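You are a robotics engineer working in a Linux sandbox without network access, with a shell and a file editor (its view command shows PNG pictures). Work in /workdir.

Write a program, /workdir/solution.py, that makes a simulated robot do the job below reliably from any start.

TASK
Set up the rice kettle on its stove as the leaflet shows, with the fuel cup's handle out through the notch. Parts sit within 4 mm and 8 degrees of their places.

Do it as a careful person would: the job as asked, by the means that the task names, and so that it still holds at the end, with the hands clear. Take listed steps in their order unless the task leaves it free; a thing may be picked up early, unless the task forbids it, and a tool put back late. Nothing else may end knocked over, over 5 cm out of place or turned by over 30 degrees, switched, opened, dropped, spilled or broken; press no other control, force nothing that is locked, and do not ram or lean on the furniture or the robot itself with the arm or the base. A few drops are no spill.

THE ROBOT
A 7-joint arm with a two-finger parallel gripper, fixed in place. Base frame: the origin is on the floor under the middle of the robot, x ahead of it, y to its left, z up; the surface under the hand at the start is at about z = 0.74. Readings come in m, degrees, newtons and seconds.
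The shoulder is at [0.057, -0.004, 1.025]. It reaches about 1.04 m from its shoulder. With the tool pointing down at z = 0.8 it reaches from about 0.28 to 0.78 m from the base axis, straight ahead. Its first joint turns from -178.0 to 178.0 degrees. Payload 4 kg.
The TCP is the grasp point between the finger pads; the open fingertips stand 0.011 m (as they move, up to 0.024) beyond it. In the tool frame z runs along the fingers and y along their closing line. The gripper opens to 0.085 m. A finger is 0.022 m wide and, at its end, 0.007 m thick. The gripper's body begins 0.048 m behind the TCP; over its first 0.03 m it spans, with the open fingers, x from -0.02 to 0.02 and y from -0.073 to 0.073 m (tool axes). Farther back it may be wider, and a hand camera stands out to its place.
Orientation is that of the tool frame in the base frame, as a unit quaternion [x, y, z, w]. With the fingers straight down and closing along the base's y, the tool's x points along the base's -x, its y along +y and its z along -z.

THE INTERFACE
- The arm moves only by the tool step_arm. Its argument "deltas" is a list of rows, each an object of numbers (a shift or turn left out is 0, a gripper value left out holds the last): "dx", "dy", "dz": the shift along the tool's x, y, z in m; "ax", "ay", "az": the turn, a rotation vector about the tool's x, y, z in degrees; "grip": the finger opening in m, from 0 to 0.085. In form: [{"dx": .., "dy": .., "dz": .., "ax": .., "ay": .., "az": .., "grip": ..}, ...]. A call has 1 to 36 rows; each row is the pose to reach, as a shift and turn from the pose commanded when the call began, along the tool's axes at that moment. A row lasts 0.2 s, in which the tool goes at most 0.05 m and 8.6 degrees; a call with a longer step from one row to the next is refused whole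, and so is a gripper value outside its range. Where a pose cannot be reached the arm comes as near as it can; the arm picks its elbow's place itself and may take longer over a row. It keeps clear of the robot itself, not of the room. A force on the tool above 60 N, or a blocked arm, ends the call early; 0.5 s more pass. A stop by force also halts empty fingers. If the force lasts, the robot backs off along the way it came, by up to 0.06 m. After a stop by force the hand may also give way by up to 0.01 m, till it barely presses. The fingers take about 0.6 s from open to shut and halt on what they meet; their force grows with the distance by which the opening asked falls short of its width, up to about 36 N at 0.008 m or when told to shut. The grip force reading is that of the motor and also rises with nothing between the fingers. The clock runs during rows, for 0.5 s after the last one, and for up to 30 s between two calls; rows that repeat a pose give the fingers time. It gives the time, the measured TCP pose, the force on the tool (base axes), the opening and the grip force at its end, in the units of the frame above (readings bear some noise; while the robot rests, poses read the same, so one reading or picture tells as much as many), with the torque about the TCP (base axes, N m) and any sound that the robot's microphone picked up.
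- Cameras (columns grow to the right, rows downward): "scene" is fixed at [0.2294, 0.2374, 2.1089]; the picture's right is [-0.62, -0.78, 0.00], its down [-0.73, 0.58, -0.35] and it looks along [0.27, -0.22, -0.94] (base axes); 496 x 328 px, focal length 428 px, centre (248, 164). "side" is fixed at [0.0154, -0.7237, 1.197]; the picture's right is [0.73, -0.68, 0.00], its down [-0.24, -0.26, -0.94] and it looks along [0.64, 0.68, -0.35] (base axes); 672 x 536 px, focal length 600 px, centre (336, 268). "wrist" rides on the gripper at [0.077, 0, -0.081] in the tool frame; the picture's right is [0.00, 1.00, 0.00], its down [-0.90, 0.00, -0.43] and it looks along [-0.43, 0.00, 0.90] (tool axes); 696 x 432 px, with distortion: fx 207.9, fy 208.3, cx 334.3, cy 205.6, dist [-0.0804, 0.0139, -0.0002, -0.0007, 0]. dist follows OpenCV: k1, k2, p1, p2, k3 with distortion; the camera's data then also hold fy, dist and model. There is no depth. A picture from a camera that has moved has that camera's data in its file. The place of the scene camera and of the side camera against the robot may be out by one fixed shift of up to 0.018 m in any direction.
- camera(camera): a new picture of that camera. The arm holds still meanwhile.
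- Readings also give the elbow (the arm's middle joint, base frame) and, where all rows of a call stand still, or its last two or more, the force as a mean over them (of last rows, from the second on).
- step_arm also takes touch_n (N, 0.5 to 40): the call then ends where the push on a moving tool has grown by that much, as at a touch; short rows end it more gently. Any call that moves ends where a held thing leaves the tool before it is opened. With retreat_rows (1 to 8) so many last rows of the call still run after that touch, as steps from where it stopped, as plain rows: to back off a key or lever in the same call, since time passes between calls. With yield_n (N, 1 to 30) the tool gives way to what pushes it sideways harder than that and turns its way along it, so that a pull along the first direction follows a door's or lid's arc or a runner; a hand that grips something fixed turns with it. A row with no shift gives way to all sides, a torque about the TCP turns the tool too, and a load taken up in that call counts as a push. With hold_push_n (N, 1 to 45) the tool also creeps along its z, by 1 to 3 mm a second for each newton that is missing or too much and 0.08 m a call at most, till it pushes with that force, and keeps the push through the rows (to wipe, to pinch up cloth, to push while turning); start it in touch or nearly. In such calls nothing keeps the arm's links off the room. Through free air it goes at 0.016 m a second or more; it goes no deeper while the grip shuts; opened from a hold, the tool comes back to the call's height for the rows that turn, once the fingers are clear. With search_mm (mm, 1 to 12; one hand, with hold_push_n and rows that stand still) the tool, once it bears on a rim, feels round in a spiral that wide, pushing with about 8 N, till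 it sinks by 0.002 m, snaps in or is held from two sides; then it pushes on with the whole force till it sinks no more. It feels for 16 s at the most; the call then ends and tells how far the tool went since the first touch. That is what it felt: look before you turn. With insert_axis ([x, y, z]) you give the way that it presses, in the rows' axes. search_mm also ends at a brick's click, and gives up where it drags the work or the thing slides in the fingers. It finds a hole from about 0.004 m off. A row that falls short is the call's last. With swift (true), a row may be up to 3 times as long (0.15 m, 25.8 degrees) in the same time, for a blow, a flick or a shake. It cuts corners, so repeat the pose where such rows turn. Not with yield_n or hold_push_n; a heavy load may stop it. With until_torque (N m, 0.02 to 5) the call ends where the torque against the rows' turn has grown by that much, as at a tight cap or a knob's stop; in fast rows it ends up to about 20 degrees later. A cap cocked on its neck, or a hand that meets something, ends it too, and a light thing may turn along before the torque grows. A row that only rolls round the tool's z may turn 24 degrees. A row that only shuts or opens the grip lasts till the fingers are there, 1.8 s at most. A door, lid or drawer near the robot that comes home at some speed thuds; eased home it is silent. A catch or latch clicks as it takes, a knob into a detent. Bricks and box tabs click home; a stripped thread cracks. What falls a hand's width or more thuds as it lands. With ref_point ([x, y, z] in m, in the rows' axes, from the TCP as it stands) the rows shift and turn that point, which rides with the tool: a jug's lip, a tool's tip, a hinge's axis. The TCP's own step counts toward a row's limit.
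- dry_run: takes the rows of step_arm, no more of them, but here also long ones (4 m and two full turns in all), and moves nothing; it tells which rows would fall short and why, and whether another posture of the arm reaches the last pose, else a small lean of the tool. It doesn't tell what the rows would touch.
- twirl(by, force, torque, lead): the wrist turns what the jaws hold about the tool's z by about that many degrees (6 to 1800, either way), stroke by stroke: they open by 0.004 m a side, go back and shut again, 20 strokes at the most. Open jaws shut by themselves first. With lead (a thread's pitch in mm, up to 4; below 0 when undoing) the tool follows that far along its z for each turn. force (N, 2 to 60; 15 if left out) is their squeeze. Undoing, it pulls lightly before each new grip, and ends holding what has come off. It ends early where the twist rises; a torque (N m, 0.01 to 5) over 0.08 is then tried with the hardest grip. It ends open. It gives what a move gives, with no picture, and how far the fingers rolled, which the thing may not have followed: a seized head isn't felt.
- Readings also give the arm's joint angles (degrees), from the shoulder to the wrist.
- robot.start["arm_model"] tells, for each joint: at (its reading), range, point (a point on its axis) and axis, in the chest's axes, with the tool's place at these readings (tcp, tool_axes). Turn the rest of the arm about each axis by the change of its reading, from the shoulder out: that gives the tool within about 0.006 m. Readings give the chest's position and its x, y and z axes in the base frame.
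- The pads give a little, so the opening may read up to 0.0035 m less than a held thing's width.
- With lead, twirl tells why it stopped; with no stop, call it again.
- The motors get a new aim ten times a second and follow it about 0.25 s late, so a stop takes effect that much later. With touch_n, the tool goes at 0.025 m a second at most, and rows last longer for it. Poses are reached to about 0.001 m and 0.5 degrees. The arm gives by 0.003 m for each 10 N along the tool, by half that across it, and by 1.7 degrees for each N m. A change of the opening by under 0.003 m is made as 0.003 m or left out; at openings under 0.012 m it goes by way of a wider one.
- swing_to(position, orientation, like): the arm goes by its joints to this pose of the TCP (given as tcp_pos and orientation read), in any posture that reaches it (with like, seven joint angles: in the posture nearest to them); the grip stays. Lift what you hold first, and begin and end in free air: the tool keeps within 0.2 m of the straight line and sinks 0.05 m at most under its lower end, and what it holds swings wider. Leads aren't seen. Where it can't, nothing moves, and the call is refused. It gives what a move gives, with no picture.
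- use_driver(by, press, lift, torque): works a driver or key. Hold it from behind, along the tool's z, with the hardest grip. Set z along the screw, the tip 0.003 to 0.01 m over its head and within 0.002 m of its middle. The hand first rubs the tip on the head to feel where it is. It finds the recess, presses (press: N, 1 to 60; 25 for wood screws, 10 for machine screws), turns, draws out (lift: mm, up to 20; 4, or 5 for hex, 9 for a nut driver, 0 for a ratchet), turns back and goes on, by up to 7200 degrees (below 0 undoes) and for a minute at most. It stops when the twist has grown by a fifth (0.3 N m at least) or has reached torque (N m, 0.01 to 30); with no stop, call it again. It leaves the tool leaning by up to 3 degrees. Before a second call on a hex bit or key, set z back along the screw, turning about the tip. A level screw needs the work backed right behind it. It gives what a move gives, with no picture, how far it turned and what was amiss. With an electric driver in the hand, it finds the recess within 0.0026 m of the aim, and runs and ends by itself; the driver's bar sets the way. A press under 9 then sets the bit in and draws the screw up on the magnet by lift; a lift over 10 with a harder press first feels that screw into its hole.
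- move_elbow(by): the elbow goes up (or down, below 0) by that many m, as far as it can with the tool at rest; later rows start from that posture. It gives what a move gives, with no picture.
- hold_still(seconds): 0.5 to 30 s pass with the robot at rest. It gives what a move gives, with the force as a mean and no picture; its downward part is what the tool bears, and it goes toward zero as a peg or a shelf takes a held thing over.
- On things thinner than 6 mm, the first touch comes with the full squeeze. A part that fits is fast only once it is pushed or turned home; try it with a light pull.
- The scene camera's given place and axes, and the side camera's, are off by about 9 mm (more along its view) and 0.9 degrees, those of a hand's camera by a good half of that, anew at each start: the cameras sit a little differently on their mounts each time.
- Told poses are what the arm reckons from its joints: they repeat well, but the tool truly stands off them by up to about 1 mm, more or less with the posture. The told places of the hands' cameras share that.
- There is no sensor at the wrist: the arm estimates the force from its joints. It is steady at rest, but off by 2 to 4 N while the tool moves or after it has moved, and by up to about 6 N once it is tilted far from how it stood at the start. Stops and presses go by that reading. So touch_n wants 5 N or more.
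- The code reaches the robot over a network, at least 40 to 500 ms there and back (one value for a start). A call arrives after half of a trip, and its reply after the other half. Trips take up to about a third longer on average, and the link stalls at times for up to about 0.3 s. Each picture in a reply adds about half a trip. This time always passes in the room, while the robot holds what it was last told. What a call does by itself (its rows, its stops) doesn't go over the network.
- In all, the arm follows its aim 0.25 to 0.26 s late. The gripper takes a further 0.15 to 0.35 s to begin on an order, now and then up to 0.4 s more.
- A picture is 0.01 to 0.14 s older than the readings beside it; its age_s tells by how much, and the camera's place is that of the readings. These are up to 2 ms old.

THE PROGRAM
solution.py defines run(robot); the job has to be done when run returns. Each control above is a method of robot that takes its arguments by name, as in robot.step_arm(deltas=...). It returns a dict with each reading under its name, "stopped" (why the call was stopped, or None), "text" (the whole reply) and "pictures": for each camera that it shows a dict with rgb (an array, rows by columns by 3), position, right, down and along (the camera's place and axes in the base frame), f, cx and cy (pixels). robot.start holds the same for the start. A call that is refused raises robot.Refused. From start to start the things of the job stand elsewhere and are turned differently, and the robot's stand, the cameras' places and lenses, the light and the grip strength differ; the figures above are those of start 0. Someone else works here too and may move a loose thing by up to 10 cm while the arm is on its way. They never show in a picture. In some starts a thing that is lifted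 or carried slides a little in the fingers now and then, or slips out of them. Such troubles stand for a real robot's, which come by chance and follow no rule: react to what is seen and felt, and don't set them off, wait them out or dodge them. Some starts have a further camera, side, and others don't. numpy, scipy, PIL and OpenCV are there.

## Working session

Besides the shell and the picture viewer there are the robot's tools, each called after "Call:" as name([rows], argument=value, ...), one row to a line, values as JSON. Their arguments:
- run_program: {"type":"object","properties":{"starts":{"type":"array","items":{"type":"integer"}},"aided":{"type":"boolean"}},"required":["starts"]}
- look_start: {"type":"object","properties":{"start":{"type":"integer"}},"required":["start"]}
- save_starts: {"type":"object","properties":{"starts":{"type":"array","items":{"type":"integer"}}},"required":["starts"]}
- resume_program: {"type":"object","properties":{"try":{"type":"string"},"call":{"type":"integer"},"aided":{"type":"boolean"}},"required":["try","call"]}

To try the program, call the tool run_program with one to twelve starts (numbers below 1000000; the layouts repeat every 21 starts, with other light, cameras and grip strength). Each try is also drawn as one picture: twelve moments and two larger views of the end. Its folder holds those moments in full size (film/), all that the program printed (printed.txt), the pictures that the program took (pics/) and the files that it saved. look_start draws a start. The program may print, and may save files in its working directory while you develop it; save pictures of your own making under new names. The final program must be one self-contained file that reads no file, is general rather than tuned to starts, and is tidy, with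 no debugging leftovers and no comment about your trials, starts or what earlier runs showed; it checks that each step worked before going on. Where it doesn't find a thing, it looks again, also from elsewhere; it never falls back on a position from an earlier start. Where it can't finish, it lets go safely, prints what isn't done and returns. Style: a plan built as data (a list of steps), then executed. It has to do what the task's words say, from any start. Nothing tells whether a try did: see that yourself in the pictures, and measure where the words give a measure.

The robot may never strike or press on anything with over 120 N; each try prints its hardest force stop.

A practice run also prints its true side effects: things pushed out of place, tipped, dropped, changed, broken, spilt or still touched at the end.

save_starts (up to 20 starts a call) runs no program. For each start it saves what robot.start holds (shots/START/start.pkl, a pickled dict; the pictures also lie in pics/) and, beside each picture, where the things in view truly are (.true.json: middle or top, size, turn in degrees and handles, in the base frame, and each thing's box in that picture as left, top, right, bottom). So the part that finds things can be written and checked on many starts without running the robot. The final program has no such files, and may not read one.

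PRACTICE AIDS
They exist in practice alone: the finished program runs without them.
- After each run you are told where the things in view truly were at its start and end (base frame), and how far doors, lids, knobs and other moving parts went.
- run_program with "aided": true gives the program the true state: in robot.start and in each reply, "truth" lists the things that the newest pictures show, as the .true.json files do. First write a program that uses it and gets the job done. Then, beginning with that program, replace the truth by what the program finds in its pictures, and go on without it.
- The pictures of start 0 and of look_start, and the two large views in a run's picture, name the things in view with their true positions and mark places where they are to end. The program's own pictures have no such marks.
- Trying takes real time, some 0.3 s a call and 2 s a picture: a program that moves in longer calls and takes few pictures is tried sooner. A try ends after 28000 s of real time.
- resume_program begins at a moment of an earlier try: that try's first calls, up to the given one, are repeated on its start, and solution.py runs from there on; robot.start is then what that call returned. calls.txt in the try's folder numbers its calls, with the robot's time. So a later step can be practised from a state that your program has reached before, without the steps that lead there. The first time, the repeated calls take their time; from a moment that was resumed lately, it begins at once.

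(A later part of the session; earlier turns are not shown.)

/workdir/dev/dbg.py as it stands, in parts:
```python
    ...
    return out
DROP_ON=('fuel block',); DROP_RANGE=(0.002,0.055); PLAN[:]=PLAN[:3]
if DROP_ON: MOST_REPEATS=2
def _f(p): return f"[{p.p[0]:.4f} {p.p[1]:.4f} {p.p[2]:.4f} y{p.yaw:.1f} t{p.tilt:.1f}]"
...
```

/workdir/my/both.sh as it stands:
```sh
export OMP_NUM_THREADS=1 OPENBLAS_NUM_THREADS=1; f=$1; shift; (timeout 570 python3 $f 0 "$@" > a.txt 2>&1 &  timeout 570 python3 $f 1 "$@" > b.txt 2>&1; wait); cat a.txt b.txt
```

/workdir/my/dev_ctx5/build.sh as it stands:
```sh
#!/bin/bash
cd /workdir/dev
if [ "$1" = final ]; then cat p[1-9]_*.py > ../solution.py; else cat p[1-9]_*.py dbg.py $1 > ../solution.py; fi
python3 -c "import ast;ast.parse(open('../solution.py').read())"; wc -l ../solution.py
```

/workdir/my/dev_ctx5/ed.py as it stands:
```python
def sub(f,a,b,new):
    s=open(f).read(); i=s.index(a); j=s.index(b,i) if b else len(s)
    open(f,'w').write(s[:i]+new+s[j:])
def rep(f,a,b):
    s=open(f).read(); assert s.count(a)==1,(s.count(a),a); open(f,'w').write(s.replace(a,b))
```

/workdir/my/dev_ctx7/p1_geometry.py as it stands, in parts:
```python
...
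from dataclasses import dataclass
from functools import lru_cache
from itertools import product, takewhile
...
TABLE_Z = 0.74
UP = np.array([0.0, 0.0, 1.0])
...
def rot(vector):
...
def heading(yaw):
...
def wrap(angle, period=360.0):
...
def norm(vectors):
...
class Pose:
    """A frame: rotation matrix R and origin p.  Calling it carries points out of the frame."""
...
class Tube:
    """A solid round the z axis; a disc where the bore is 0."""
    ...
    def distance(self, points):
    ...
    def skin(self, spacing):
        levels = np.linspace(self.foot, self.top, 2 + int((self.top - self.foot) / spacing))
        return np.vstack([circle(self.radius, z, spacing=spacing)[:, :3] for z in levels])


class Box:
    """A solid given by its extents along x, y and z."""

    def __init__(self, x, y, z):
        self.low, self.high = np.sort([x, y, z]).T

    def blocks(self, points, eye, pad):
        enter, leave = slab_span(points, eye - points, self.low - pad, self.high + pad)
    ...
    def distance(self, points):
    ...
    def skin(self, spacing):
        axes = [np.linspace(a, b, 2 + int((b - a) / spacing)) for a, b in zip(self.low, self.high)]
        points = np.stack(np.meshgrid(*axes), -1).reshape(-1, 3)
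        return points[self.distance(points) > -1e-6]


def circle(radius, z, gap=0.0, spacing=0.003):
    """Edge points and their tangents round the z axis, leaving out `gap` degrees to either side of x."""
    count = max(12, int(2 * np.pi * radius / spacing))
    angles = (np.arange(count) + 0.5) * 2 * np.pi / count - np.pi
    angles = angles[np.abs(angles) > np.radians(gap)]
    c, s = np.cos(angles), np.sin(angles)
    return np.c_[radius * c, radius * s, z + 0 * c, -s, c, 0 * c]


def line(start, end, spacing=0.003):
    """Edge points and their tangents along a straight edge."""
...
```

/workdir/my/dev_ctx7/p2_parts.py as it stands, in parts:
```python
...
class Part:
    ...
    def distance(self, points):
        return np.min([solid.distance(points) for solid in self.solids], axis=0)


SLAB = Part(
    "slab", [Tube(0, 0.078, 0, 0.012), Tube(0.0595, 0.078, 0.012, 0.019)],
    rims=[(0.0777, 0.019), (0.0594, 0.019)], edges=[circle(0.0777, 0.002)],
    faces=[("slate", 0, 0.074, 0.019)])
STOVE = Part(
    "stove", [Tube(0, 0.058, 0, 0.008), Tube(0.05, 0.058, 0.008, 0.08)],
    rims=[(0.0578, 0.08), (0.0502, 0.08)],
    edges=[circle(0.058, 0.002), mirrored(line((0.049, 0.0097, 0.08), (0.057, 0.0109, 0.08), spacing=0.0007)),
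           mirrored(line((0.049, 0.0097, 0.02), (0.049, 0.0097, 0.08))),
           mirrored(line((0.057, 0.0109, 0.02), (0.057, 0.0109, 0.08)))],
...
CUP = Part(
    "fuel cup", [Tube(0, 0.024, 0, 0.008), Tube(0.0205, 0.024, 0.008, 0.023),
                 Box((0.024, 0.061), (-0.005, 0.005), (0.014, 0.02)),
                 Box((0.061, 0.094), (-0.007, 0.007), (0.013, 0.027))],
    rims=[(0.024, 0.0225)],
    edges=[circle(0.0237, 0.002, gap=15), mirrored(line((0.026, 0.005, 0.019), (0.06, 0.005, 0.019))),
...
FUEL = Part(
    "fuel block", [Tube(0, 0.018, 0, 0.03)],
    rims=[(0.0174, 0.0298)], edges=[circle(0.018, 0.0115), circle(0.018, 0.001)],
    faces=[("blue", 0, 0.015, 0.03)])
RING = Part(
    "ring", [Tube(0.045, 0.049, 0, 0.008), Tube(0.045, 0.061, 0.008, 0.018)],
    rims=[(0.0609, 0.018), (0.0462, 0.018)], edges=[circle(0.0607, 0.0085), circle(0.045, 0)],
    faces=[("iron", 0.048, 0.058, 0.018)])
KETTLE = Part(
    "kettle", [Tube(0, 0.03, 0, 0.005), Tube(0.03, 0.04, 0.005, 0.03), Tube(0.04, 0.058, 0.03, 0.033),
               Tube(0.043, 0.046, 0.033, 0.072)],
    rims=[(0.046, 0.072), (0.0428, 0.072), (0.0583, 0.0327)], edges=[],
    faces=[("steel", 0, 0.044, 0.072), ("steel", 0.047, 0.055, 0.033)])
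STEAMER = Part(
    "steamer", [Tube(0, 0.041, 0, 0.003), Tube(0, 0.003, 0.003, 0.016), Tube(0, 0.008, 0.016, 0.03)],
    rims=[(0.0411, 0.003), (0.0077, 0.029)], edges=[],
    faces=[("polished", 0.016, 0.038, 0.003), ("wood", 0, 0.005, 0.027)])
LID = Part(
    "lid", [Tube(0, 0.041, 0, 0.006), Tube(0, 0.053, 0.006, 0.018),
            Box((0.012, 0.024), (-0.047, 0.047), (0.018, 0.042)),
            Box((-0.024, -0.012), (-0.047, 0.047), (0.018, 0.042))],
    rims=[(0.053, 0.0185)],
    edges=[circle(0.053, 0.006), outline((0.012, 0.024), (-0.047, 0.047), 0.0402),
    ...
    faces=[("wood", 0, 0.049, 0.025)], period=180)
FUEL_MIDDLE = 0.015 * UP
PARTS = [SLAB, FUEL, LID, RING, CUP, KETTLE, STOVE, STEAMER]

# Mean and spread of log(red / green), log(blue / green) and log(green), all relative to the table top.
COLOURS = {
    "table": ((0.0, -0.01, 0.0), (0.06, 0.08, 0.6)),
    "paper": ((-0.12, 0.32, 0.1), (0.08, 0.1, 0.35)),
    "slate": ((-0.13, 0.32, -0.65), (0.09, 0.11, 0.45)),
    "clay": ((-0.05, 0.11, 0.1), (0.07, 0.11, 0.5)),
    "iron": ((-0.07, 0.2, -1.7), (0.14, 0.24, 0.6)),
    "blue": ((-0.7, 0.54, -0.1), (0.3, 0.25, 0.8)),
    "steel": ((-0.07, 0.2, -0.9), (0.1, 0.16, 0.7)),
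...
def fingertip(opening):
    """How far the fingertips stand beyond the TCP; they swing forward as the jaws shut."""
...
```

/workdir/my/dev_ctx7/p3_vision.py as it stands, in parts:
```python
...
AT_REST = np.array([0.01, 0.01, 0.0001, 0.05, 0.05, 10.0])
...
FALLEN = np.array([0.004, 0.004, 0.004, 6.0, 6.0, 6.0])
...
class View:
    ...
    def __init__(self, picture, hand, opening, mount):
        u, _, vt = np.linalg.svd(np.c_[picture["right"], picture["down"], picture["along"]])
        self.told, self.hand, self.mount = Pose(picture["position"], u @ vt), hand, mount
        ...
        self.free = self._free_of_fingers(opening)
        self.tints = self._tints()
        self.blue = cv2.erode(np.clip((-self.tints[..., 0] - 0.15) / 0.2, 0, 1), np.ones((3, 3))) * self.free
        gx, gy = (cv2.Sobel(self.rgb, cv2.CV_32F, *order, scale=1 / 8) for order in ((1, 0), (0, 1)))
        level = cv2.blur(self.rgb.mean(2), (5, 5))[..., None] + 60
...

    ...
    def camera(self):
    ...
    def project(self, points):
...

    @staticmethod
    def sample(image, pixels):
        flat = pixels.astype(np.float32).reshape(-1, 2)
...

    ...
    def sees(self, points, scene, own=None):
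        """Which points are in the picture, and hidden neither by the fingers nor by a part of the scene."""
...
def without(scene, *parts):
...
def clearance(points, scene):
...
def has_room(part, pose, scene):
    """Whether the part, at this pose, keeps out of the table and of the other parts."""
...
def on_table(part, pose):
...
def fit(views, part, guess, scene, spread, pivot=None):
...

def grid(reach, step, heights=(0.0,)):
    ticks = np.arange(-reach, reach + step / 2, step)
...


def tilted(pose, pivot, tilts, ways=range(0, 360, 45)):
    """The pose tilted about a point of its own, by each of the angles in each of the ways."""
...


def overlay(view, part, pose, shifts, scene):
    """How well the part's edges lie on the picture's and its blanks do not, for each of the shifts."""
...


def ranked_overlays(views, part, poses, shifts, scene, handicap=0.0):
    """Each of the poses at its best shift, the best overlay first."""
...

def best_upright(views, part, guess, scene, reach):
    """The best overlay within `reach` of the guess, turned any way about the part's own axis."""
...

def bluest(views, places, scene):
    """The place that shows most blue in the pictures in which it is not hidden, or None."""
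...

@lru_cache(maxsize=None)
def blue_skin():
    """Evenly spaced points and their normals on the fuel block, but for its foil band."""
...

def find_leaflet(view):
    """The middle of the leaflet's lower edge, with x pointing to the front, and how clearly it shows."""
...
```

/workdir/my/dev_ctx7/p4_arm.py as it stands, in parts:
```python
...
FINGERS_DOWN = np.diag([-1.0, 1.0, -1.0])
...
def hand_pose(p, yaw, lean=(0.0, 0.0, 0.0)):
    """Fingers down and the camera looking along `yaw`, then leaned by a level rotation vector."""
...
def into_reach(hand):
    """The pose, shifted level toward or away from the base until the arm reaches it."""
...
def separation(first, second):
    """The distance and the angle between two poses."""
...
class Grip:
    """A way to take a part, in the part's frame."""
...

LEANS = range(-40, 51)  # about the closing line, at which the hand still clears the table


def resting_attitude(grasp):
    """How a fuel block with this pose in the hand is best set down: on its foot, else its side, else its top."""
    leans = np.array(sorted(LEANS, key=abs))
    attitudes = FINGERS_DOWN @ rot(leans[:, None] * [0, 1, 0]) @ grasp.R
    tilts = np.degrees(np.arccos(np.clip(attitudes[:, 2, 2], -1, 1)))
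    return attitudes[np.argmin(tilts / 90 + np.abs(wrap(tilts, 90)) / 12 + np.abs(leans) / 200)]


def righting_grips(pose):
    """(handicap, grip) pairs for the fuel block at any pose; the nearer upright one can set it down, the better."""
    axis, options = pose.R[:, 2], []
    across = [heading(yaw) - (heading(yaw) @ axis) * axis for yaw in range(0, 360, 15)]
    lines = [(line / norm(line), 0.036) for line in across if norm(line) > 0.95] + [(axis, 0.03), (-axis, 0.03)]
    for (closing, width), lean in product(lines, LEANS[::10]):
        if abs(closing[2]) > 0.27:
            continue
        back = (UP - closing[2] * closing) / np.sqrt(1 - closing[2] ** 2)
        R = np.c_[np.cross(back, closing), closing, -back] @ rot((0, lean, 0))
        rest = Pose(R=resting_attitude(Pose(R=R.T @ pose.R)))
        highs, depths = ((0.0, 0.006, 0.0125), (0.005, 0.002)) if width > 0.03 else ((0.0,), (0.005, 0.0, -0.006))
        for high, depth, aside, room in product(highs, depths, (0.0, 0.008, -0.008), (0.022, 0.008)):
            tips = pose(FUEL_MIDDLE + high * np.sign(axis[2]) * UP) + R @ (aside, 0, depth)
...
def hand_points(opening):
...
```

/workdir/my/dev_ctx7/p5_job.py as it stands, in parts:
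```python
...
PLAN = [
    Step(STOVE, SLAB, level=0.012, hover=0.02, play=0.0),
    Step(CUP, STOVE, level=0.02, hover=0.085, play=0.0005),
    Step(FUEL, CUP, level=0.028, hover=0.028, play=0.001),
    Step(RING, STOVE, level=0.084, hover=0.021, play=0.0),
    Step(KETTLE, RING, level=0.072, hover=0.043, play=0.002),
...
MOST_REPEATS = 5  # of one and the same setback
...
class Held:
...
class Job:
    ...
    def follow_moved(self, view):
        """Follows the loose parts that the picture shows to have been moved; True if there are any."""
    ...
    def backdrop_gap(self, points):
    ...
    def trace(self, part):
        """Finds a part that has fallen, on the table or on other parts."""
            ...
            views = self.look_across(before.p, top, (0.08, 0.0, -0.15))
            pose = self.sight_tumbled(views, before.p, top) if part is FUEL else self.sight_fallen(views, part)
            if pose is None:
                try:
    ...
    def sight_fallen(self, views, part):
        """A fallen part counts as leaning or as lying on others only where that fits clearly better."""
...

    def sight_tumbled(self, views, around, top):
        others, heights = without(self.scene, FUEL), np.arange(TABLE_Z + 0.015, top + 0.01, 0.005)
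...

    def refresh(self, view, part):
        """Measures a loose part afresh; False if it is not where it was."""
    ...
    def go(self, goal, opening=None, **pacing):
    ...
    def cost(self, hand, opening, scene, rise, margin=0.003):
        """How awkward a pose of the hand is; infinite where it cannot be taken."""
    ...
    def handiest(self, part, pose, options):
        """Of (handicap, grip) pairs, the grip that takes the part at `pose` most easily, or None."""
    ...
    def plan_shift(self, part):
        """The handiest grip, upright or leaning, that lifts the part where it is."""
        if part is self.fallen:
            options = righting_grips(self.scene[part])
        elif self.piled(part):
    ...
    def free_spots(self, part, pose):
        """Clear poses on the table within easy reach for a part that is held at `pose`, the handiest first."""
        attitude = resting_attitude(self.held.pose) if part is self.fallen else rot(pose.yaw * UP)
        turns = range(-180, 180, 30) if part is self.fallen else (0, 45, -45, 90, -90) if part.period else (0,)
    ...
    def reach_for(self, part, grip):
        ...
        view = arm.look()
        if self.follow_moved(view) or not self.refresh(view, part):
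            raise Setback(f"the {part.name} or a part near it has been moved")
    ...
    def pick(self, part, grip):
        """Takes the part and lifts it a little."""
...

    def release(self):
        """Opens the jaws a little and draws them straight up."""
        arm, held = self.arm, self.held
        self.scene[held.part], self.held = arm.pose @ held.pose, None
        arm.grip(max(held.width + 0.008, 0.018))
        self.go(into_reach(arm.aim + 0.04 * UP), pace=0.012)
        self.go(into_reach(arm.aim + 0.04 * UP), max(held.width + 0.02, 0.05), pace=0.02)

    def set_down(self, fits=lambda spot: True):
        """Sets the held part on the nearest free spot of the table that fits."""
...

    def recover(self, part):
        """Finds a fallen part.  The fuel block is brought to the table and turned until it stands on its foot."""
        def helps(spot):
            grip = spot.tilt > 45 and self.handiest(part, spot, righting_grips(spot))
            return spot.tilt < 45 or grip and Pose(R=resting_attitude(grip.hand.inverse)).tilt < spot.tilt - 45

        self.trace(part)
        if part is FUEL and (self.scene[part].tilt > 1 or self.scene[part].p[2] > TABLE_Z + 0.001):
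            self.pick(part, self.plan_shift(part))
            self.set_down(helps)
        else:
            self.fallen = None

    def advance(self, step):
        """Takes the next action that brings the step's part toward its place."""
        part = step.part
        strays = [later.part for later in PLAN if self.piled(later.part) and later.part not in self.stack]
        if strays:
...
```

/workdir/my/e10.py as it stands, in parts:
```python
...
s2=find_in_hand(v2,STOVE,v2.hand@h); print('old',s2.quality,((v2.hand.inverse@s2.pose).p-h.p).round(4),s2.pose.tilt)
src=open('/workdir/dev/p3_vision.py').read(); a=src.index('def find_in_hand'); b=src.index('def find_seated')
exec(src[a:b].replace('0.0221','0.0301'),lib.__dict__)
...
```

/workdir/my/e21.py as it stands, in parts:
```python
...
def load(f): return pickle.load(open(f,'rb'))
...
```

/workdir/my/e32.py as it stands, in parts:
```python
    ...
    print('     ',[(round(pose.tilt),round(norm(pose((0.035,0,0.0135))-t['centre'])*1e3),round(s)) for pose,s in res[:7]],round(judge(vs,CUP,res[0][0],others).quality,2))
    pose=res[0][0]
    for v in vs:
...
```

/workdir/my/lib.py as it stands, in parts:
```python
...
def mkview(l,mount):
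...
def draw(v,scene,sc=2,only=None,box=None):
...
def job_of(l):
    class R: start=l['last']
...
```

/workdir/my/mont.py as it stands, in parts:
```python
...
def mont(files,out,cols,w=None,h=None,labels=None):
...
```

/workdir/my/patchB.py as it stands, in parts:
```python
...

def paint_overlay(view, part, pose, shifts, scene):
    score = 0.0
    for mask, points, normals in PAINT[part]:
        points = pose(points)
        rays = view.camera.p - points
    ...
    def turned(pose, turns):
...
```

```bash
cd /workdir/dev && python3 - <<'EOF'
from ed import *
# ---- geometry / parts
rep('p1_geometry.py','''def circle(radius, z, gap''','''def distance_to(solids, points):
    return np.min([solid.distance(points) for solid in solids], axis=0)


def grid(reach, step, heights=(0.0,)):
    ticks = np.arange(-reach, reach + step / 2, step)
    return np.array(list(product(ticks, ticks, heights)))


def surface(solids, spacing):
    """Evenly spread points and their normals on the solids of a small part."""
    points = grid(0.1, spacing, np.arange(0, 0.035, spacing) - spacing / 3)
    points = points[np.abs(distance_to(solids, points)) < spacing / 2]
    normals = np.transpose([distance_to(solids, points + nudge) - distance_to(solids, points - nudge)
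                            for nudge in 0.001 * np.eye(3)])
    normals /= norm(normals)[:, None] + 1e-9
    return np.c_[points - distance_to(solids, points)[:, None] * normals, normals]


def circle(radius, z, gap''')
sub('p3_vision.py','def grid(reach','def tilted(','')
rep('p2_parts.py',"        return np.min([solid.distance(points) for solid in self.solids], axis=0)","        return distance_to(self.solids, points)")
rep('p2_parts.py','''FUEL_MIDDLE = 0.015 * UP
PARTS = [SLAB, FUEL, LID, RING, CUP, KETTLE, STOVE, STEAMER]
''','''PARTS = [SLAB, FUEL, LID, RING, CUP, KETTLE, STOVE, STEAMER]
FUEL_MIDDLE = 0.015 * UP
HANDLE_MIDDLE = np.array([0.0775, 0.0, 0.02])

# The coloured surfaces by which the two parts that tumble easily are told in any attitude.
PAINT = {
    FUEL: {"blue": np.array([row for row in surface(FUEL.solids, 0.003) if row[2] > 0.0117 or row[5] < -0.9])},
    CUP: {"red": surface(CUP.solids[3:], 0.003), "dark": surface([Tube(0, 0.024, 0, 0.023), CUP.solids[2]], 0.004)},
}
''')
# ---- vision
rep('p3_vision.py','''        self.blue = cv2.erode(np.clip((-self.tints[..., 0] - 0.15) / 0.2, 0, 1), np.ones((3, 3))) * self.free
''','''        self.masks = self._masks()
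''')
rep('p3_vision.py','''    @staticmethod
    def sample(''','''    def _masks(self):
        """From 0 to 1, where the picture is blue, is red, and is darker than its surroundings."""
        redness, light = self.tints[..., 0], self.tints[..., 2]
        masks = {"blue": cv2.erode((-redness - 0.15) / 0.2, np.ones((3, 3))), "red": (redness - 0.05) / 0.12,
                 "dark": cv2.GaussianBlur(light, (0, 0), 14) - light + 0.35}
        return {name: np.clip(mask, 0, 1) * self.free for name, mask in masks.items()}

    @staticmethod
    def sample(''')
sub('p3_vision.py','def tilted(','def overlay(','''def turned(pose, pivot, turns):
    """The pose turned about a point of its own, by each of the rotation vectors."""
    return [pose @ Pose(pivot, rot(turn)) @ Pose(-pivot) for turn in turns]


def tilted(pose, pivot, tilts, ways=range(0, 360, 45)):
    return turned(pose, pivot, [tilt * heading(way) for tilt, way in product(tilts, ways)])


''')
sub('p3_vision.py','def ranked_overlays(','def best_upright(','''def painted_overlay(view, part, pose, shifts, scene):
    """The overlay, and with it how much of their own colour the part's surfaces cover, less what else they cover."""
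    scores = 2 * overlay(view, part, pose, shifts, scene)
    for colour, paint in PAINT[part].items():
        points = pose(paint[:, :3])
        rays = view.camera.p - points
        sizes = (rays * (paint[:, 3:] @ pose.R.T)).sum(1) / norm(rays)
        seen = (sizes > 0) & view.sees(points, scene)
        scores += (2 * view.sample(view.masks[colour], view.project(points[seen] + shifts[:, None])) - 1) @ sizes[seen]
    return scores


def ranked_overlays(views, part, poses, shifts, scene, handicap=0.0, measure=overlay):
    """Each of the poses at its best shift, the best overlay first."""
    scores = np.array([sum(measure(view, part, pose, shifts, scene) for view in views) for pose in poses])
    scores *= 1 - handicap
    return [poses[row] + shifts[scores[row].argmax()] for row in np.argsort(-scores.max(1), kind="stable")]


def best_overlay(views, part, poses, shifts, scene, handicap=0.0):
    return ranked_overlays(views, part, poses, shifts, scene, handicap)[0]


''')
sub('p3_vision.py','def bluest(','def find_leaflet(','''def find_spot(views, colour, places, scene):
    """The place that shows most of a colour in the pictures in which no other part is in line with it, or None."""
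    wooden = {part: scene[part] for part in (STEAMER, LID) if part in scene and colour == "red"}
    votes = np.zeros(len(places))
    for view in views:
        seen = view.sees(places, scene) & view.sees(2 * places - view.camera.p, wooden)
        votes += seen * (view.sample(cv2.GaussianBlur(view.masks[colour], (0, 0), 6), view.project(places)) - 0.25)
    return places[votes.argmax()] if votes.max() > 0.3 else None


def find_tumbled_fuel(views, middle, scene):
    """The pose of the fuel block near `middle`, whichever way up it lies; on the table, if that fits."""
    def score(pose):
        return sum(painted_overlay(view, FUEL, pose, np.zeros((1, 3)), scene) for view in views)

    ranked = partial(ranked_overlays, views, FUEL, scene=scene, measure=painted_overlay)
    start, cube = Pose(middle - FUEL_MIDDLE), grid(2, 1, range(-2, 3))
    ends = tilted(start, FUEL_MIDDLE, (0, 180), [0])
    poses = ranked(ends + tilted(start, FUEL_MIDDLE, range(30, 180, 30), range(0, 360, 30)), 0.005 * cube)
    poses = ranked(poses[:30], 0.002 * cube)[:6]
    for angle, step in ((15, 0.0015), (8, 0.001), (4, 0.0005)):
        poses = [ranked([pose] + tilted(pose, FUEL_MIDDLE, [angle]), step * cube)[0] for pose in poses]
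    loose = fit(views, FUEL, ranked(poses, 0.0005 * cube)[0], scene, FALLEN / 2).pose

    poses = [on_table(FUEL, pose) for pose in ends + tilted(start, FUEL_MIDDLE, [90], range(0, 360, 6))]
    pose = ranked(ranked(poses, grid(0.012, 0.003))[:20], grid(0.003, 0.00075))[0]
    resting = fit(views, FUEL, pose, scene, AT_REST / 3, Pose(pose(FUEL_MIDDLE))).pose
    return resting if clearance(resting(FUEL.skin), scene) > -0.003 and score(resting) > 0.8 * score(loose) else loose


def find_tumbled_cup(views, handle, scene):
    """The pose of the fuel cup with its handle near `handle`: first the way to the bowl, then the roll about it."""
    ranked = partial(ranked_overlays, views, CUP, scene=scene, measure=painted_overlay)
    cube, nudges = grid(1, 1, range(-1, 2)), np.vstack([np.zeros(3), np.diag([2.5, 1, 1]), -np.diag([2.5, 1, 1])])
    poses = [Pose(handle, rot(yaw * UP) @ rot((0, pitch, 0))) @ Pose(-HANDLE_MIDDLE)
             for yaw, pitch in product(range(0, 360, 12), range(20, -90, -12))]
    pose = ranked(ranked(poses, np.zeros((1, 3)))[:12], grid(0.006, 0.003, np.linspace(-0.009, 0.009, 7)))[0]
    poses = turned(pose, HANDLE_MIDDLE, [(angle, 0, 0) for angle in range(0, 360, 30)])
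    for angle, step in ((0, 0.003), (6, 0.002), (4, 0.002), (3, 0.001), (2, 0.001), (1, 0.0005)):
        poses = [ranked(turned(pose, HANDLE_MIDDLE, angle * nudges), step * cube)[0] for pose in poses]
    return fit(views, CUP, ranked(poses, 0.0005 * cube)[0], scene, FALLEN / 2)


''')
rep('p1_geometry.py','from functools import lru_cache','from functools import lru_cache, partial')
# ---- job
sub('p5_job.py','    def sight_tumbled(','    def refresh(','''    def sight_tumbled(self, views, part, top):
        """The pose of the fuel block or the cup, whichever way up it lies, or None."""
        others, heights = without(self.scene, part), np.arange(TABLE_Z + 0.007, top + 0.05, 0.005)
        places = self.scene[part].p * [1, 1, 0] + grid(0.15, 0.005, heights)
        spot = find_spot(views, "blue" if part is FUEL else "red", places, others)
        if spot is None or self.backdrop_gap(spot[None]) < 0.005:
            return None
        if part is FUEL:
            return find_tumbled_fuel(views, spot, others)
        seen = find_tumbled_cup(views, spot, others)
        print('Q',round(seen.quality,2),round(seen.shown,2),has_room(part,seen.pose,others),round(seen.pose(part.skin)[:,2].min(),4))
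        return seen.pose

''')
EOF
cd ../my; cat > e35.py <<'EOF'
from lib import *
import sys,time
C=pickle.load(open('cups.pkl','rb')); k0=int(sys.argv[1]); ims=[]
for k,(n,t,ls) in enumerate(C):
    if k%2!=k0: continue
    j=job_of(ls[2]); vs=[mkview(l,j.arm.mount) for l in ls]; t0=time.time(); b=j.scene[CUP].p
    top=max([q.p[2]+p.height for p,q in without(j.scene,CUP).items() if norm((q.p-b)[:2])<0.08]+[0.767])+0.01
    f=j.sight_fallen(vs,CUP) if len(sys.argv)>2 else None; t1=time.time()
    pose=j.sight_tumbled(vs,CUP,top)
    print(k,n,'true tilt',t['tilt'],'fallen',f and (round(f.tilt),round(norm(f((0.035,0,0.0135))-t['centre'])*1e3)),'tumbled',pose and (round(pose.tilt),((pose((0.035,0,0.0135))-t['centre'])*1e3).round(1)),round(t1-t0),round(time.time()-t1),'s')
EOF
bash both.sh e35.py f; bash both.sh e34.py
```

```text
Q 0.36 0.79 True 0.7542
0 053_start4000 true tilt 52 fallen None tumbled (52, array([ 0.2,  2.1, -3.5])) 8 16 s
Q 0.48 0.67 True 0.7598
2 053_start4002 true tilt 82 fallen None tumbled (84, array([1.6, 0.5, 1. ])) 10 16 s
Q 0.38 0.55 False 0.7299
4 053_start4004 true tilt 90 fallen None tumbled (26, array([ 1.4, -0.1, -9.9])) 11 15 s
Q 0.51 0.74 True 0.7574
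6 053_start4006 true tilt 51 fallen None tumbled (53, array([ 1.9, -0.1, -0.1])) 10 16 s
Q 0.75 0.81 True 0.7396
8 040_start52 true tilt 0 fallen (0, 1) tumbled (2, array([ 0.7, -0.8, -0.1])) 11 15 s
Q 0.47 0.74 True 0.7578
1 053_start4001 true tilt 46 fallen (47, 2) tumbled (48, array([ 1.7, -0.9,  0.4])) 10 16 s
Q 0.29 0.66 True 0.7588
3 053_start4003 true tilt 84 fallen None tumbled (76, array([-0.9,  2.2, -0.9])) 9 16 s
Q 0.57 0.59 True 0.738
5 053_start4005 true tilt 90 fallen None tumbled (85, array([ 0.5,  1.1, -1.2])) 12 15 s
Q 0.48 0.78 True 0.7555
7 034_start22 true tilt 42 fallen None tumbled (43, array([ 1.1, -0.7, -1.8])) 9 16 s
Q 0.7 0.81 True 0.739
9 053_start4000 true tilt 0 fallen (0, 1) tumbled (1, array([-1.1,  0.2, -0.8])) 9 15 s
13 [0.93 0.12] 6.3 s
11 056_start4104 14 170 2.7
12 [ 1.15 14.24] 6.4 s
```

```bash
cd /workdir/dev && python3 - <<'EOF'
from ed import *
rep('p3_vision.py','''        poses = [ranked(turned(pose, HANDLE_MIDDLE, angle * nudges), step * cube)[0] for pose in poses]
''','''        poses = [ranked(turned(pose, HANDLE_MIDDLE, angle * nudges), step * cube)[0] for pose in poses]
        poses = [max(pose, on_table(CUP, pose), key=lambda option: option.p[2]) for pose in poses]
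''')
EOF
cd ../my; bash both.sh e35.py; cat > e36.py <<'EOF'
from lib import *
import lib
n,i,t,ls=pickle.load(open('fuels.pkl','rb'))[11]
j=job_of(ls[2]); vs=[mkview(l,j.arm.mount) for l in ls]; print(t)
face = grid(0.018, 0.003)[norm(grid(0.018, 0.003)) < 0.0179]
side = np.vstack([circle(0.018, z)[:, :3] for z in np.arange(0.0132, 0.03, 0.003)])
old=np.c_[np.vstack([face, face + 0.03 * UP, side]),np.vstack([0 * face - UP, 0 * face + UP, side * [1, 1, 0] / 0.018])]
ims=[]
for nm,P in (('new',PAINT[FUEL]['blue']),('old',old)):
    PAINT[FUEL]['blue']=P; pose=j.sight_tumbled(vs,FUEL,0.842); sc=without(j.scene,FUEL)
    print(nm,len(P),(P[:,5]>.9).sum(),(P[:,5]<-.9).sum(),round(pose.tilt),sum(painted_overlay(v,FUEL,pose,np.zeros((1,3)),sc) for v in vs))
    for v in vs:
        u=v.project(pose(FUEL_MIDDLE)).astype(int); x,y=max(u[0]-40,0),max(u[1]-40,0)
        ims.append(draw(v,{**sc,FUEL:pose},sc=3,only=[FUEL],box=(x,y,x+80,y+80)))
mont(ims,'o.png',6,w=240,h=240)
EOF
python3 e36.py
```

```text
Q 0.36 0.79 True 0.7542
0 053_start4000 true tilt 52 fallen None tumbled (52, array([ 0.2,  2.1, -3.5])) 0 15 s
Q 0.48 0.67 True 0.7598
2 053_start4002 true tilt 82 fallen None tumbled (84, array([1.6, 0.5, 1. ])) 0 15 s
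Q 0.35 0.58 True 0.7395
4 053_start4004 true tilt 90 fallen None tumbled (28, array([ 2.5,  0.2, -2.4])) 0 15 s
Q 0.51 0.74 True 0.7574
6 053_start4006 true tilt 51 fallen None tumbled (53, array([ 1.9, -0.1, -0.1])) 0 15 s
Q 0.76 0.81 True 0.7398
8 040_start52 true tilt 0 fallen None tumbled (1, array([ 0.7, -0.8,  0.1])) 0 15 s
Q 0.47 0.74 True 0.7578
1 053_start4001 true tilt 46 fallen None tumbled (48, array([ 1.7, -0.9,  0.4])) 0 15 s
Q 0.29 0.66 True 0.7588
3 053_start4003 true tilt 84 fallen None tumbled (76, array([-0.9,  2.2, -0.9])) 0 15 s
Q 0.61 0.55 True 0.7395
5 053_start4005 true tilt 90 fallen None tumbled (87, array([ 0.8,  0.2, -0.4])) 0 15 s
Q 0.48 0.78 True 0.7555
7 034_start22 true tilt 42 fallen None tumbled (43, array([ 1.1, -0.7, -1.8])) 0 15 s
Q 0.43 0.8 True 0.7381
9 053_start4000 true tilt 0 fallen None tumbled (9, array([-0.6, -0.4,  6.3])) 0 15 s
{'name': 'blue fuel block', 'centre': [0.51, -0.071, 0.796], 'size': [0.036, 0.036, 0.03], 'yaw': 55.0, 'tilt': 14, 'foot_top_z': [0.776, 0.816]}
new 437 96 119 170 [429.55397944]
old 434 109 109 11 [428.57443585]
```

View /workdir/my/o.png

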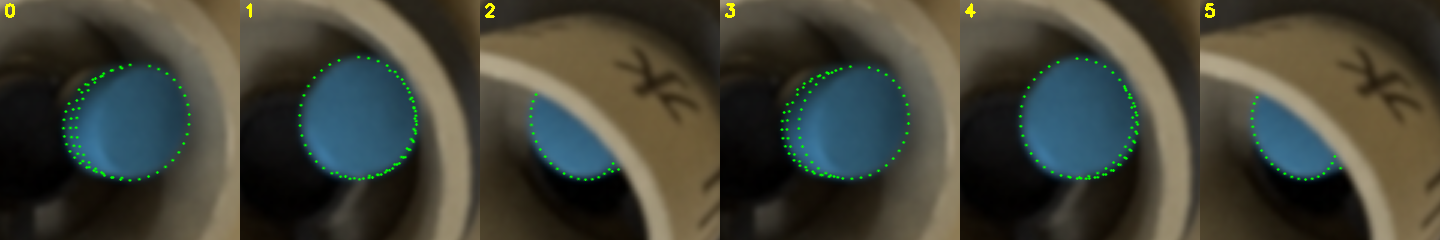

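```bash
cd /workdir/dev && python3 - <<'EOF'
from ed import *
sub('p1_geometry.py','def distance_to(','def circle(radius, z, gap','''def grid(reach, step, heights=(0.0,)):
    ticks = np.arange(-reach, reach + step / 2, step)
    return np.array(list(product(ticks, ticks, heights)))


def middles(low, high, spacing):
    """The middles of equal cells between low and high."""
    return np.linspace(low, high, 2 * round((high - low) / spacing) + 1)[1::2]


''')
rep('p2_parts.py',"        return distance_to(self.solids, points)","        return np.min([solid.distance(points) for solid in self.solids], axis=0)")
rep('p1_geometry.py','''for z in levels])

''','''for z in levels])

    def surface(self, spacing=0.003):
        """Evenly spread points and their normals, as if it had no bore."""
        face = [(x, y) for x, y, _ in grid(self.radius, spacing) if np.hypot(x, y) < self.radius - 0.0001]
        side = np.vstack([circle(self.radius, z, spacing=spacing) for z in middles(self.foot, self.top, spacing)])
        ends = [(x, y, z, 0, 0, up) for (x, y), (z, up) in product(face, ((self.foot, -1), (self.top, 1)))]
        return np.vstack([ends, np.c_[side[:, :3], np.cross(side[:, 3:], UP)]])

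''')
rep('p1_geometry.py','''        return points[self.distance(points) > -1e-6]
''','''        return points[self.distance(points) > -1e-6]

    def surface(self, spacing=0.003):
        """Evenly spread points and their normals."""
        rows = []
        for axis, (corner, outward) in product(range(3), ((self.low, -1), (self.high, 1))):
            ticks = [middles(a, b, spacing) for a, b in zip(self.low, self.high)]
            ticks[axis] = [corner[axis]]
            rows += [(*point, *outward * np.eye(3)[axis]) for point in product(*ticks)]
        return np.array(rows)
''')
sub('p2_parts.py','PAINT = {','# Mean and spread','''PAINT = {
    FUEL: {"blue": np.array([row for row in FUEL.solids[0].surface() if row[2] > 0.0117 or row[2] == 0])},
    CUP: {"red": CUP.solids[3].surface(),
          "dark": np.vstack([Tube(0, 0.024, 0, 0.023).surface(), CUP.solids[2].surface()])},
}

''')
EOF
cd ../my; bash both.sh e35.py;  bash both.sh e34.py
```

```text
Q 0.35 0.78 False 0.755
0 053_start4000 true tilt 52 fallen None tumbled (53, array([ 2.6,  0.7, -3.4])) 0 19 s
Q 0.48 0.67 True 0.7596
2 053_start4002 true tilt 82 fallen None tumbled (83, array([1.5, 0.5, 0.8])) 0 19 s
Q 0.34 0.6 False 0.7389
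4 053_start4004 true tilt 90 fallen None tumbled (9, array([ 1. ,  1.6, -7.4])) 0 18 s
Q 0.5 0.74 True 0.7573
6 053_start4006 true tilt 51 fallen None tumbled (53, array([ 1.9, -0.1, -0.1])) 0 20 s
Q 0.74 0.81 True 0.7395
8 040_start52 true tilt 0 fallen None tumbled (2, array([ 0.7, -0.9,  0.3])) 0 19 s
Q 0.47 0.74 True 0.7575
1 053_start4001 true tilt 46 fallen None tumbled (48, array([ 1.8, -0.9,  0.2])) 0 19 s
Q 0.29 0.79 True 0.7605
3 053_start4003 true tilt 84 fallen None tumbled (41, array([ 1.9,  3.4, -4. ])) 0 19 s
Q 0.61 0.52 True 0.7403
5 053_start4005 true tilt 90 fallen None tumbled (89, array([ 1. , -0.2,  0. ])) 0 18 s
Q 0.48 0.78 False 0.7554
7 034_start22 true tilt 42 fallen None tumbled (43, array([ 1.1, -0.7, -2. ])) 0 19 s
Q 0.34 0.55 True 0.7381
9 053_start4000 true tilt 0 fallen None tumbled (160, array([ 0.6, -0.1, 12.7])) 0 20 s
13 [0.95 0.01] 6.8 s
11 056_start4104 14 11 2.8
12 [1.17 1.32] 6.8 s
```

```bash
cd /workdir/my && sed -i "s/^    pose=res\[0\]\[0\]$/    pose=res[0][0]; pickle.dump((pose.p,pose.R),open(f'cupref{k}.pkl','wb'))/" e32.py && bash both.sh e32.py >/dev/null; cat > e37.py <<'EOF'
from lib import *
import sys,time,lib
if len(sys.argv)>2: exec(open(sys.argv[2]).read(),lib.__dict__)
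from lib import *
C=pickle.load(open('cups.pkl','rb')); k0=int(sys.argv[1]); Z=np.zeros((1,3))
for k,(n,t,ls) in enumerate(C):
    if k%2!=k0: continue
    j=job_of(ls[2]); vs=[mkview(l,j.arm.mount) for l in ls]; t0=time.time(); b=j.scene[CUP].p; sc=without(j.scene,CUP)
    top=max([q.p[2]+p.height for p,q in sc.items() if norm((q.p-b)[:2])<0.08]+[0.767])+0.01
    ref=Pose(*pickle.load(open(f'cupref{k}.pkl','rb')))
    spot=find_spot(vs,'red',b*[1,1,0]+grid(0.15,0.005,np.arange(TABLE_Z + 0.007, top + 0.05, 0.005)),sc)
    seen=find_tumbled_cup(vs,spot,sc); pose=seen.pose
    ref=ranked_overlays(vs,CUP,[ref],0.001*grid(2,1,range(-2,3)),sc,measure=painted_overlay)[0]
    S=lambda p:(round(sum(painted_overlay(v,CUP,p,Z,sc)[0] for v in vs)),round(2*sum(overlay(v,CUP,p,Z,sc)[0] for v in vs)))
    print(k,t['tilt'],'spot off',((spot-ref(HANDLE_MIDDLE))*1e3).round(),'ref',S(ref),'found',S(pose),round(pose.tilt),'angle',round(separation(ref,pose)[1]),'mid err',round(norm(pose((0.035,0,0.0135))-t['centre'])*1e3,1),'q',round(seen.quality,2),round(time.time()-t0),'s')
EOF
bash both.sh e37.py
```

```text
0 52 spot off [-1.  2.  7.] ref (675, 203) found (676, 209) 53 angle 3 mid err 4.3 q 0.35 19 s
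2 82 spot off [ 0. -1.  4.] ref (537, 177) found (538, 190) 83 angle 1 mid err 1.8 q 0.48 20 s
4 90 spot off [-1. -2. -1.] ref (423, 137) found (395, 146) 9 angle 92 mid err 7.6 q 0.34 19 s
6 51 spot off [-1.  1.  3.] ref (684, 209) found (699, 239) 53 angle 10 mid err 1.9 q 0.5 19 s
8 0 spot off [1. 0. 3.] ref (923, 435) found (917, 439) 2 angle 1 mid err 1.2 q 0.74 19 s
1 46 spot off [1. 2. 0.] ref (674, 225) found (664, 220) 48 angle 2 mid err 2.0 q 0.47 19 s
3 84 spot off [6. 0. 6.] ref (530, 152) found (478, 144) 41 angle 85 mid err 5.5 q 0.29 19 s
5 90 spot off [-2.  1.  1.] ref (554, 234) found (551, 216) 89 angle 6 mid err 1.0 q 0.61 18 s
7 42 spot off [-1.  1. -0.] ref (657, 260) found (645, 256) 43 angle 1 mid err 2.4 q 0.48 19 s
9 0 spot off [ 1. -1.  3.] ref (910, 402) found (454, 164) 160 angle 176 mid err 12.8 q 0.34 19 s
```

```bash
cd /workdir/dev && python3 - <<'EOF'
from ed import *
sub('p3_vision.py','def painted_overlay(','    for colour, paint in PAINT','''def paint_overlay(view, part, pose, shifts, scene):
    """How much of their own colour the part's surfaces cover, less what else they cover, for each of the shifts."""
    scores = 0.0
''')
rep('p3_vision.py','''def ranked_overlays(''','''def full_overlay(view, part, pose, shifts, scene):
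    return paint_overlay(view, part, pose, shifts, scene) + 2 * overlay(view, part, pose, shifts, scene)


def ranked_overlays(''')
sub('p3_vision.py','def find_tumbled_cup(','def find_leaflet(','''def find_tumbled_cup(views, handle, scene):
    """The fuel cup with its handle near `handle`: first the way to the bowl, then the roll about that line."""
    def refined(poses, measure, *stages):
        ranked = partial(ranked_overlays, views, CUP, scene=scene, measure=measure)
        for angle, step in stages:
            poses = [max(pose, on_table(CUP, pose), key=lambda option: option.p[2]) for pose in poses]
            poses = [ranked(turned(pose, HANDLE_MIDDLE, angle * nudges), step * cube)[0] for pose in poses]
        return ranked(poses, np.zeros((1, 3)))

    cube, nudges = grid(1, 1, range(-1, 2)), np.vstack([np.zeros(3), np.diag([2.5, 1, 1]), -np.diag([2.5, 1, 1])])
    poses = [Pose(handle, rot(yaw * UP) @ rot((0, pitch, 0))) @ Pose(-HANDLE_MIDDLE)
             for yaw, pitch in product(range(0, 360, 12), range(24, -90, -12))]
    pose = refined(refined(poses, paint_overlay)[:3], paint_overlay, (6, 0.003), (4, 0.003))[0]
    poses = turned(pose, HANDLE_MIDDLE, [(angle, 0, 0) for angle in range(0, 360, 30)])
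    poses = refined(poses, paint_overlay, (6, 0.003), (5, 0.002), (3, 0.002))[:8]
    pose = refined(poses, full_overlay, (3, 0.001), (2, 0.001), (1, 0.0005))[0]
    return fit(views, CUP, pose, scene, FALLEN / 2)


''')
s=open('p3_vision.py').read().replace('painted_overlay','full_overlay'); open('p3_vision.py','w').write(s)
EOF
cd ../my; sed -i 's/painted_overlay/full_overlay/g' e37.py; bash both.sh e37.py
```

```text
0 52 spot off [-1.  2.  7.] ref (675, 203) found (673, 208) 53 angle 3 mid err 3.9 q 0.35 15 s
2 82 spot off [ 0. -1.  4.] ref (537, 177) found (540, 192) 84 angle 2 mid err 1.8 q 0.49 15 s
4 90 spot off [-1. -2. -1.] ref (423, 137) found (374, 125) 8 angle 83 mid err 6.3 q 0.23 15 s
6 51 spot off [-1.  1.  3.] ref (684, 209) found (700, 240) 53 angle 10 mid err 1.9 q 0.5 15 s
8 0 spot off [1. 0. 3.] ref (923, 435) found (816, 369) 6 angle 4 mid err 2.5 q 0.54 14 s
1 46 spot off [1. 2. 0.] ref (674, 225) found (664, 220) 48 angle 2 mid err 2.0 q 0.47 15 s
3 84 spot off [6. 0. 6.] ref (530, 152) found (520, 151) 85 angle 1 mid err 0.6 q 0.37 15 s
5 90 spot off [-2.  1.  1.] ref (554, 234) found (554, 216) 90 angle 6 mid err 0.8 q 0.61 15 s
7 42 spot off [-1.  1. -0.] ref (657, 260) found (637, 248) 44 angle 4 mid err 2.5 q 0.49 15 s
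9 0 spot off [ 1. -1.  3.] ref (910, 402) found (710, 290) 7 angle 8 mid err 3.7 q 0.5 14 s
```

```bash
cd /workdir/dev && python3 - <<'EOF'
from ed import *
rep('p3_vision.py','''    """The place that shows most of a colour in the pictures in which no other part is in line with it, or None."""''',
'''    """The place that best shows a spot of the colour in the pictures in which no other part is in line, or None."""''')
rep('p3_vision.py','''        votes += seen * (view.sample(cv2.GaussianBlur(view.masks[colour], (0, 0), 6), view.project(places)) - 0.25)
''','''        spot, surround = (cv2.GaussianBlur(view.masks[colour], (0, 0), blur) for blur in (6, 24))
        votes += seen * (view.sample(spot - surround, view.project(places)) - 0.25)
''')
rep('p3_vision.py','''    return places[votes.argmax()] if votes.max() > 0.3 else None''','''    return places[votes.argmax()] if votes.max() > 0.2 else None''')
sub('p4_arm.py','LEANS = range(-40, 51)','def righting_grips(','''LEANS = range(-40, 51)  # about the closing line, at which the hand still clears the table

# The turns of the hand with which a tumbled part can be set down.
SETTING_TURNS = {
    FUEL: np.array([(0, lean, 0) for lean in LEANS]),
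    CUP: np.array([tilt * heading(way) for tilt, way in product(range(0, 41, 4), range(0, 360, 15))]),
}


def resting_attitude(part, grasp):
    """The most upright way to set down a part with this pose in the hand; the fuel block has to lie flat."""
    turns = SETTING_TURNS[part]
    attitudes = FINGERS_DOWN @ rot(turns) @ grasp.R
    tilts = np.degrees(np.arccos(np.clip(attitudes[:, 2, 2], -1, 1)))
    return attitudes[np.argmin(tilts / 90 + (part is FUEL) * np.abs(wrap(tilts, 90)) / 12 + norm(turns) / 200)]


def resting_tilt(part, hand, width):
    """The tilt at which a part can be set down from this grip; infinite where the hand would touch the table first."""
    rest = Pose(R=resting_attitude(part, hand.inverse))
    return rest.tilt if rest(hand(hand_points(width)))[:, 2].min() > rest(part.skin)[:, 2].min() + 0.0025 else np.inf


''')
sub('p4_arm.py','def righting_grips(','@lru_cache(maxsize=None)\ndef hand_skin','''def fuel_grips(pose):
    """(handicap, grip) pairs on the side or the ends of the fuel block at any pose."""
    axis = pose.R[:, 2]
    across = [heading(yaw) - (heading(yaw) @ axis) * axis for yaw in range(0, 360, 15)]
    lines = [(line / norm(line), 0.036) for line in across if norm(line) > 0.95] + [(axis, 0.03), (-axis, 0.03)]
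    for (closing, width), lean in product(lines, LEANS[::10]):
        if abs(closing[2]) > 0.27:
            continue
        back = (UP - closing[2] * closing) / np.sqrt(1 - closing[2] ** 2)
        R = np.c_[np.cross(back, closing), closing, -back] @ rot((0, lean, 0))
        highs, depths = ((0.0, 0.006, 0.0125), (0.005, 0.002)) if width > 0.03 else ((0.0,), (0.005, 0.0, -0.006))
        for high, depth, aside, room in product(highs, depths, (0.0, 0.008, -0.008), (0.022, 0.008)):
            tips = pose(FUEL_MIDDLE + high * np.sign(axis[2]) * UP) + R @ (aside, 0, depth)
            hand = pose.inverse @ Pose(tips - R[:, 2] * fingertip(width), R)
            handicap = abs(lean) / 30 + 60 * (high + abs(aside)) + 120 * (0.005 - depth) + 30 * (0.022 - room)
            yield handicap, Grip(hand, width, width + room, 0.04 * back @ pose.R)


def handle_grips(pose):
    """(handicap, grip) pairs on the handle of the fuel cup at any pose."""
    for side, yaw, lean in product(range(0, 360, 90), (0, 180), range(-90, 91, 10)):
        R = rot((side, 0, 0)) @ hand_pose(HANDLE_MIDDLE, yaw).R @ rot((0, lean, 0))
        slant = 180 - Pose(R=pose.R @ R).tilt
        for out, depth in product((0.0, 0.008), (0.011, 0.006)) if slant < 45 else ():
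            hand = Pose(HANDLE_MIDDLE + (out, 0, 0) + R[:, 2] * (depth - fingertip(0.014)), R)
            yield slant / 20 + 60 * (out + 0.011 - depth), Grip(hand, 0.014, 0.036, -0.04 * R[:, 2])


def righting_grips(part, pose):
    """(handicap, grip) pairs for a tumbled part; the nearer upright one can set it down, the better."""
    return [(handicap + resting_tilt(part, grip.hand, grip.width) / 15, grip)
            for handicap, grip in (fuel_grips if part is FUEL else handle_grips)(pose)]


''')
f='p5_job.py'
rep(f,'''            pose = self.sight_tumbled(views, before.p, top) if part is FUEL else self.sight_fallen(views, part)
''','''            pose = None if part is FUEL else self.sight_fallen(views, part)
            if pose is None and part in PAINT:
                pose = self.sight_tumbled(views, part, top)
''')
rep(f,'''        print('Q',round(seen.quality,2),round(seen.shown,2),has_room(part,seen.pose,others),round(seen.pose(part.skin)[:,2].min(),4))
        return seen.pose
''','''        return seen.pose if seen.quality > 0.2 else None
''')
rep(f,"options = righting_grips(self.scene[part])","options = righting_grips(part, self.scene[part])")
rep(f,"attitude = resting_attitude(self.held.pose) if","attitude = resting_attitude(part, self.held.pose) if")
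rep(f,"        if self.follow_moved(view) or not self.refresh(view, part):","        if self.follow_moved(view) or not (self.refresh(view, part) or part is self.fallen):")
sub(f,'    def release(self):','    def set_down(','''    def release(self):
        """Opens the jaws a little and draws them straight up; from a tumbled part, back along their length."""
        arm, held = self.arm, self.held
        self.scene[held.part], self.held = arm.pose @ held.pose, None
        arm.grip(max(held.width + 0.008, 0.018))
        self.go(into_reach(arm.aim + 0.04 * (-arm.aim.R[:, 2] if held.part is self.fallen else UP)), pace=0.012)
        self.go(into_reach(arm.aim + 0.04 * UP), max(held.width + 0.02, 0.05), pace=0.02)

''')
sub(f,'    def recover(self, part):','    def advance(','''    def recover(self, part):
        """Finds a fallen part.  A tumbled fuel block or cup is set on the table, more upright each time."""
        def helps(spot):
            if part is CUP or spot.tilt < 45:
                return True
            grip = self.handiest(part, spot, righting_grips(part, spot))
            return grip and resting_tilt(part, grip.hand, grip.width) < spot.tilt - 45

        self.trace(part)
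        pose = self.scene[part]
        if (part is CUP and pose.tilt > 15) or (part is FUEL and (pose.tilt > 1 or pose.p[2] > TABLE_Z + 0.001)):
            self.pick(part, self.plan_shift(part))
            self.set_down(helps)
        else:
            self.fallen = None

''')
EOF
cd ../my; cat > e38.py <<'EOF'
from lib import *
import sys,time
C=pickle.load(open('cups.pkl','rb')); k0=int(sys.argv[1])
for k,(n,t,ls) in enumerate(C[:8]):
    if k%2!=k0: continue
    j=job_of(ls[2]); vs=[mkview(l,j.arm.mount) for l in ls]; b=j.scene[CUP].p
    top=max([q.p[2]+p.height for p,q in without(j.scene,CUP).items() if norm((q.p-b)[:2])<0.08]+[0.767])+0.01
    pose=j.sight_tumbled(vs,CUP,top); j.scene[CUP]=pose; j.fallen=CUP; t0=time.time()
    if pose is None: print(k,'NONE'); continue
    try: g=j.plan_shift(CUP)
    except Setback as e: print(k,t['tilt'],round(pose.tilt),e); continue
    h=pose@g.hand; j.held=Held(CUP,g.hand.inverse,0.014); del j.scene[CUP]
    sp=next((s for s in j.free_spots(CUP,pose+0.025*UP) if j.cost(s@g.hand,0.034,j.scene,0.08)<3),None)
    print(k,t['tilt'],round(pose.tilt),'hand slant',round(180-h.tilt),'cant',round(np.degrees(np.arcsin(h.R[2,1]))),'rest',round(resting_tilt(CUP,g.hand,.014)),sp and (sp.p.round(2),round(180-(sp@g.hand).tilt)),round(time.time()-t0),'s')
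EOF
bash both.sh e38.py; bash both.sh e34.py
```

```text
0 52 53 hand slant 18 cant -14 rest 0 (array([0.53, 0.26, 0.74]), 40) 1 s
2 82 84 hand slant 8 cant -6 rest 50 (array([0.56, 0.37, 0.76]), 40) 1 s
4 90 8 hand slant 25 cant 8 rest 0 (array([0.54, 0.16, 0.74]), 20) 1 s
6 51 53 hand slant 19 cant -15 rest 0 (array([0.45, 0.25, 0.74]), 40) 1 s
1 46 48 hand slant 14 cant -13 rest 0 (array([0.52, 0.22, 0.74]), 40) 1 s
3 84 85 hand slant 6 cant -5 rest 50 (array([0.61, 0.23, 0.76]), 40) 2 s
5 90 90 hand slant 1 cant 0 rest 50 (array([0.48, 0.29, 0.76]), 40) 1 s
7 42 44 hand slant 11 cant 10 rest 0 (array([0.45, 0.33, 0.74]), 40) 2 s
13 [0.95 0.01] 6.9 s
11 056_start4104 14 11 2.8
12 [1.17 1.32] 6.8 s
```

```bash
cd /workdir/dev && python3 - <<'EOF'
from ed import *
rep('dbg.py',"DROP_ON=('fuel block',); DROP_RANGE=(0.002,0.055); PLAN[:]=PLAN[:3]\nif DROP_ON: MOST_REPEATS=2","DROP_ON=('fuel cup',); DROP_RANGE=(0.003,0.11); PLAN[:]=PLAN[:2]\nif DROP_ON: MOST_REPEATS=4")
EOF
./build.sh
```

```text
1797 ../solution.py
```

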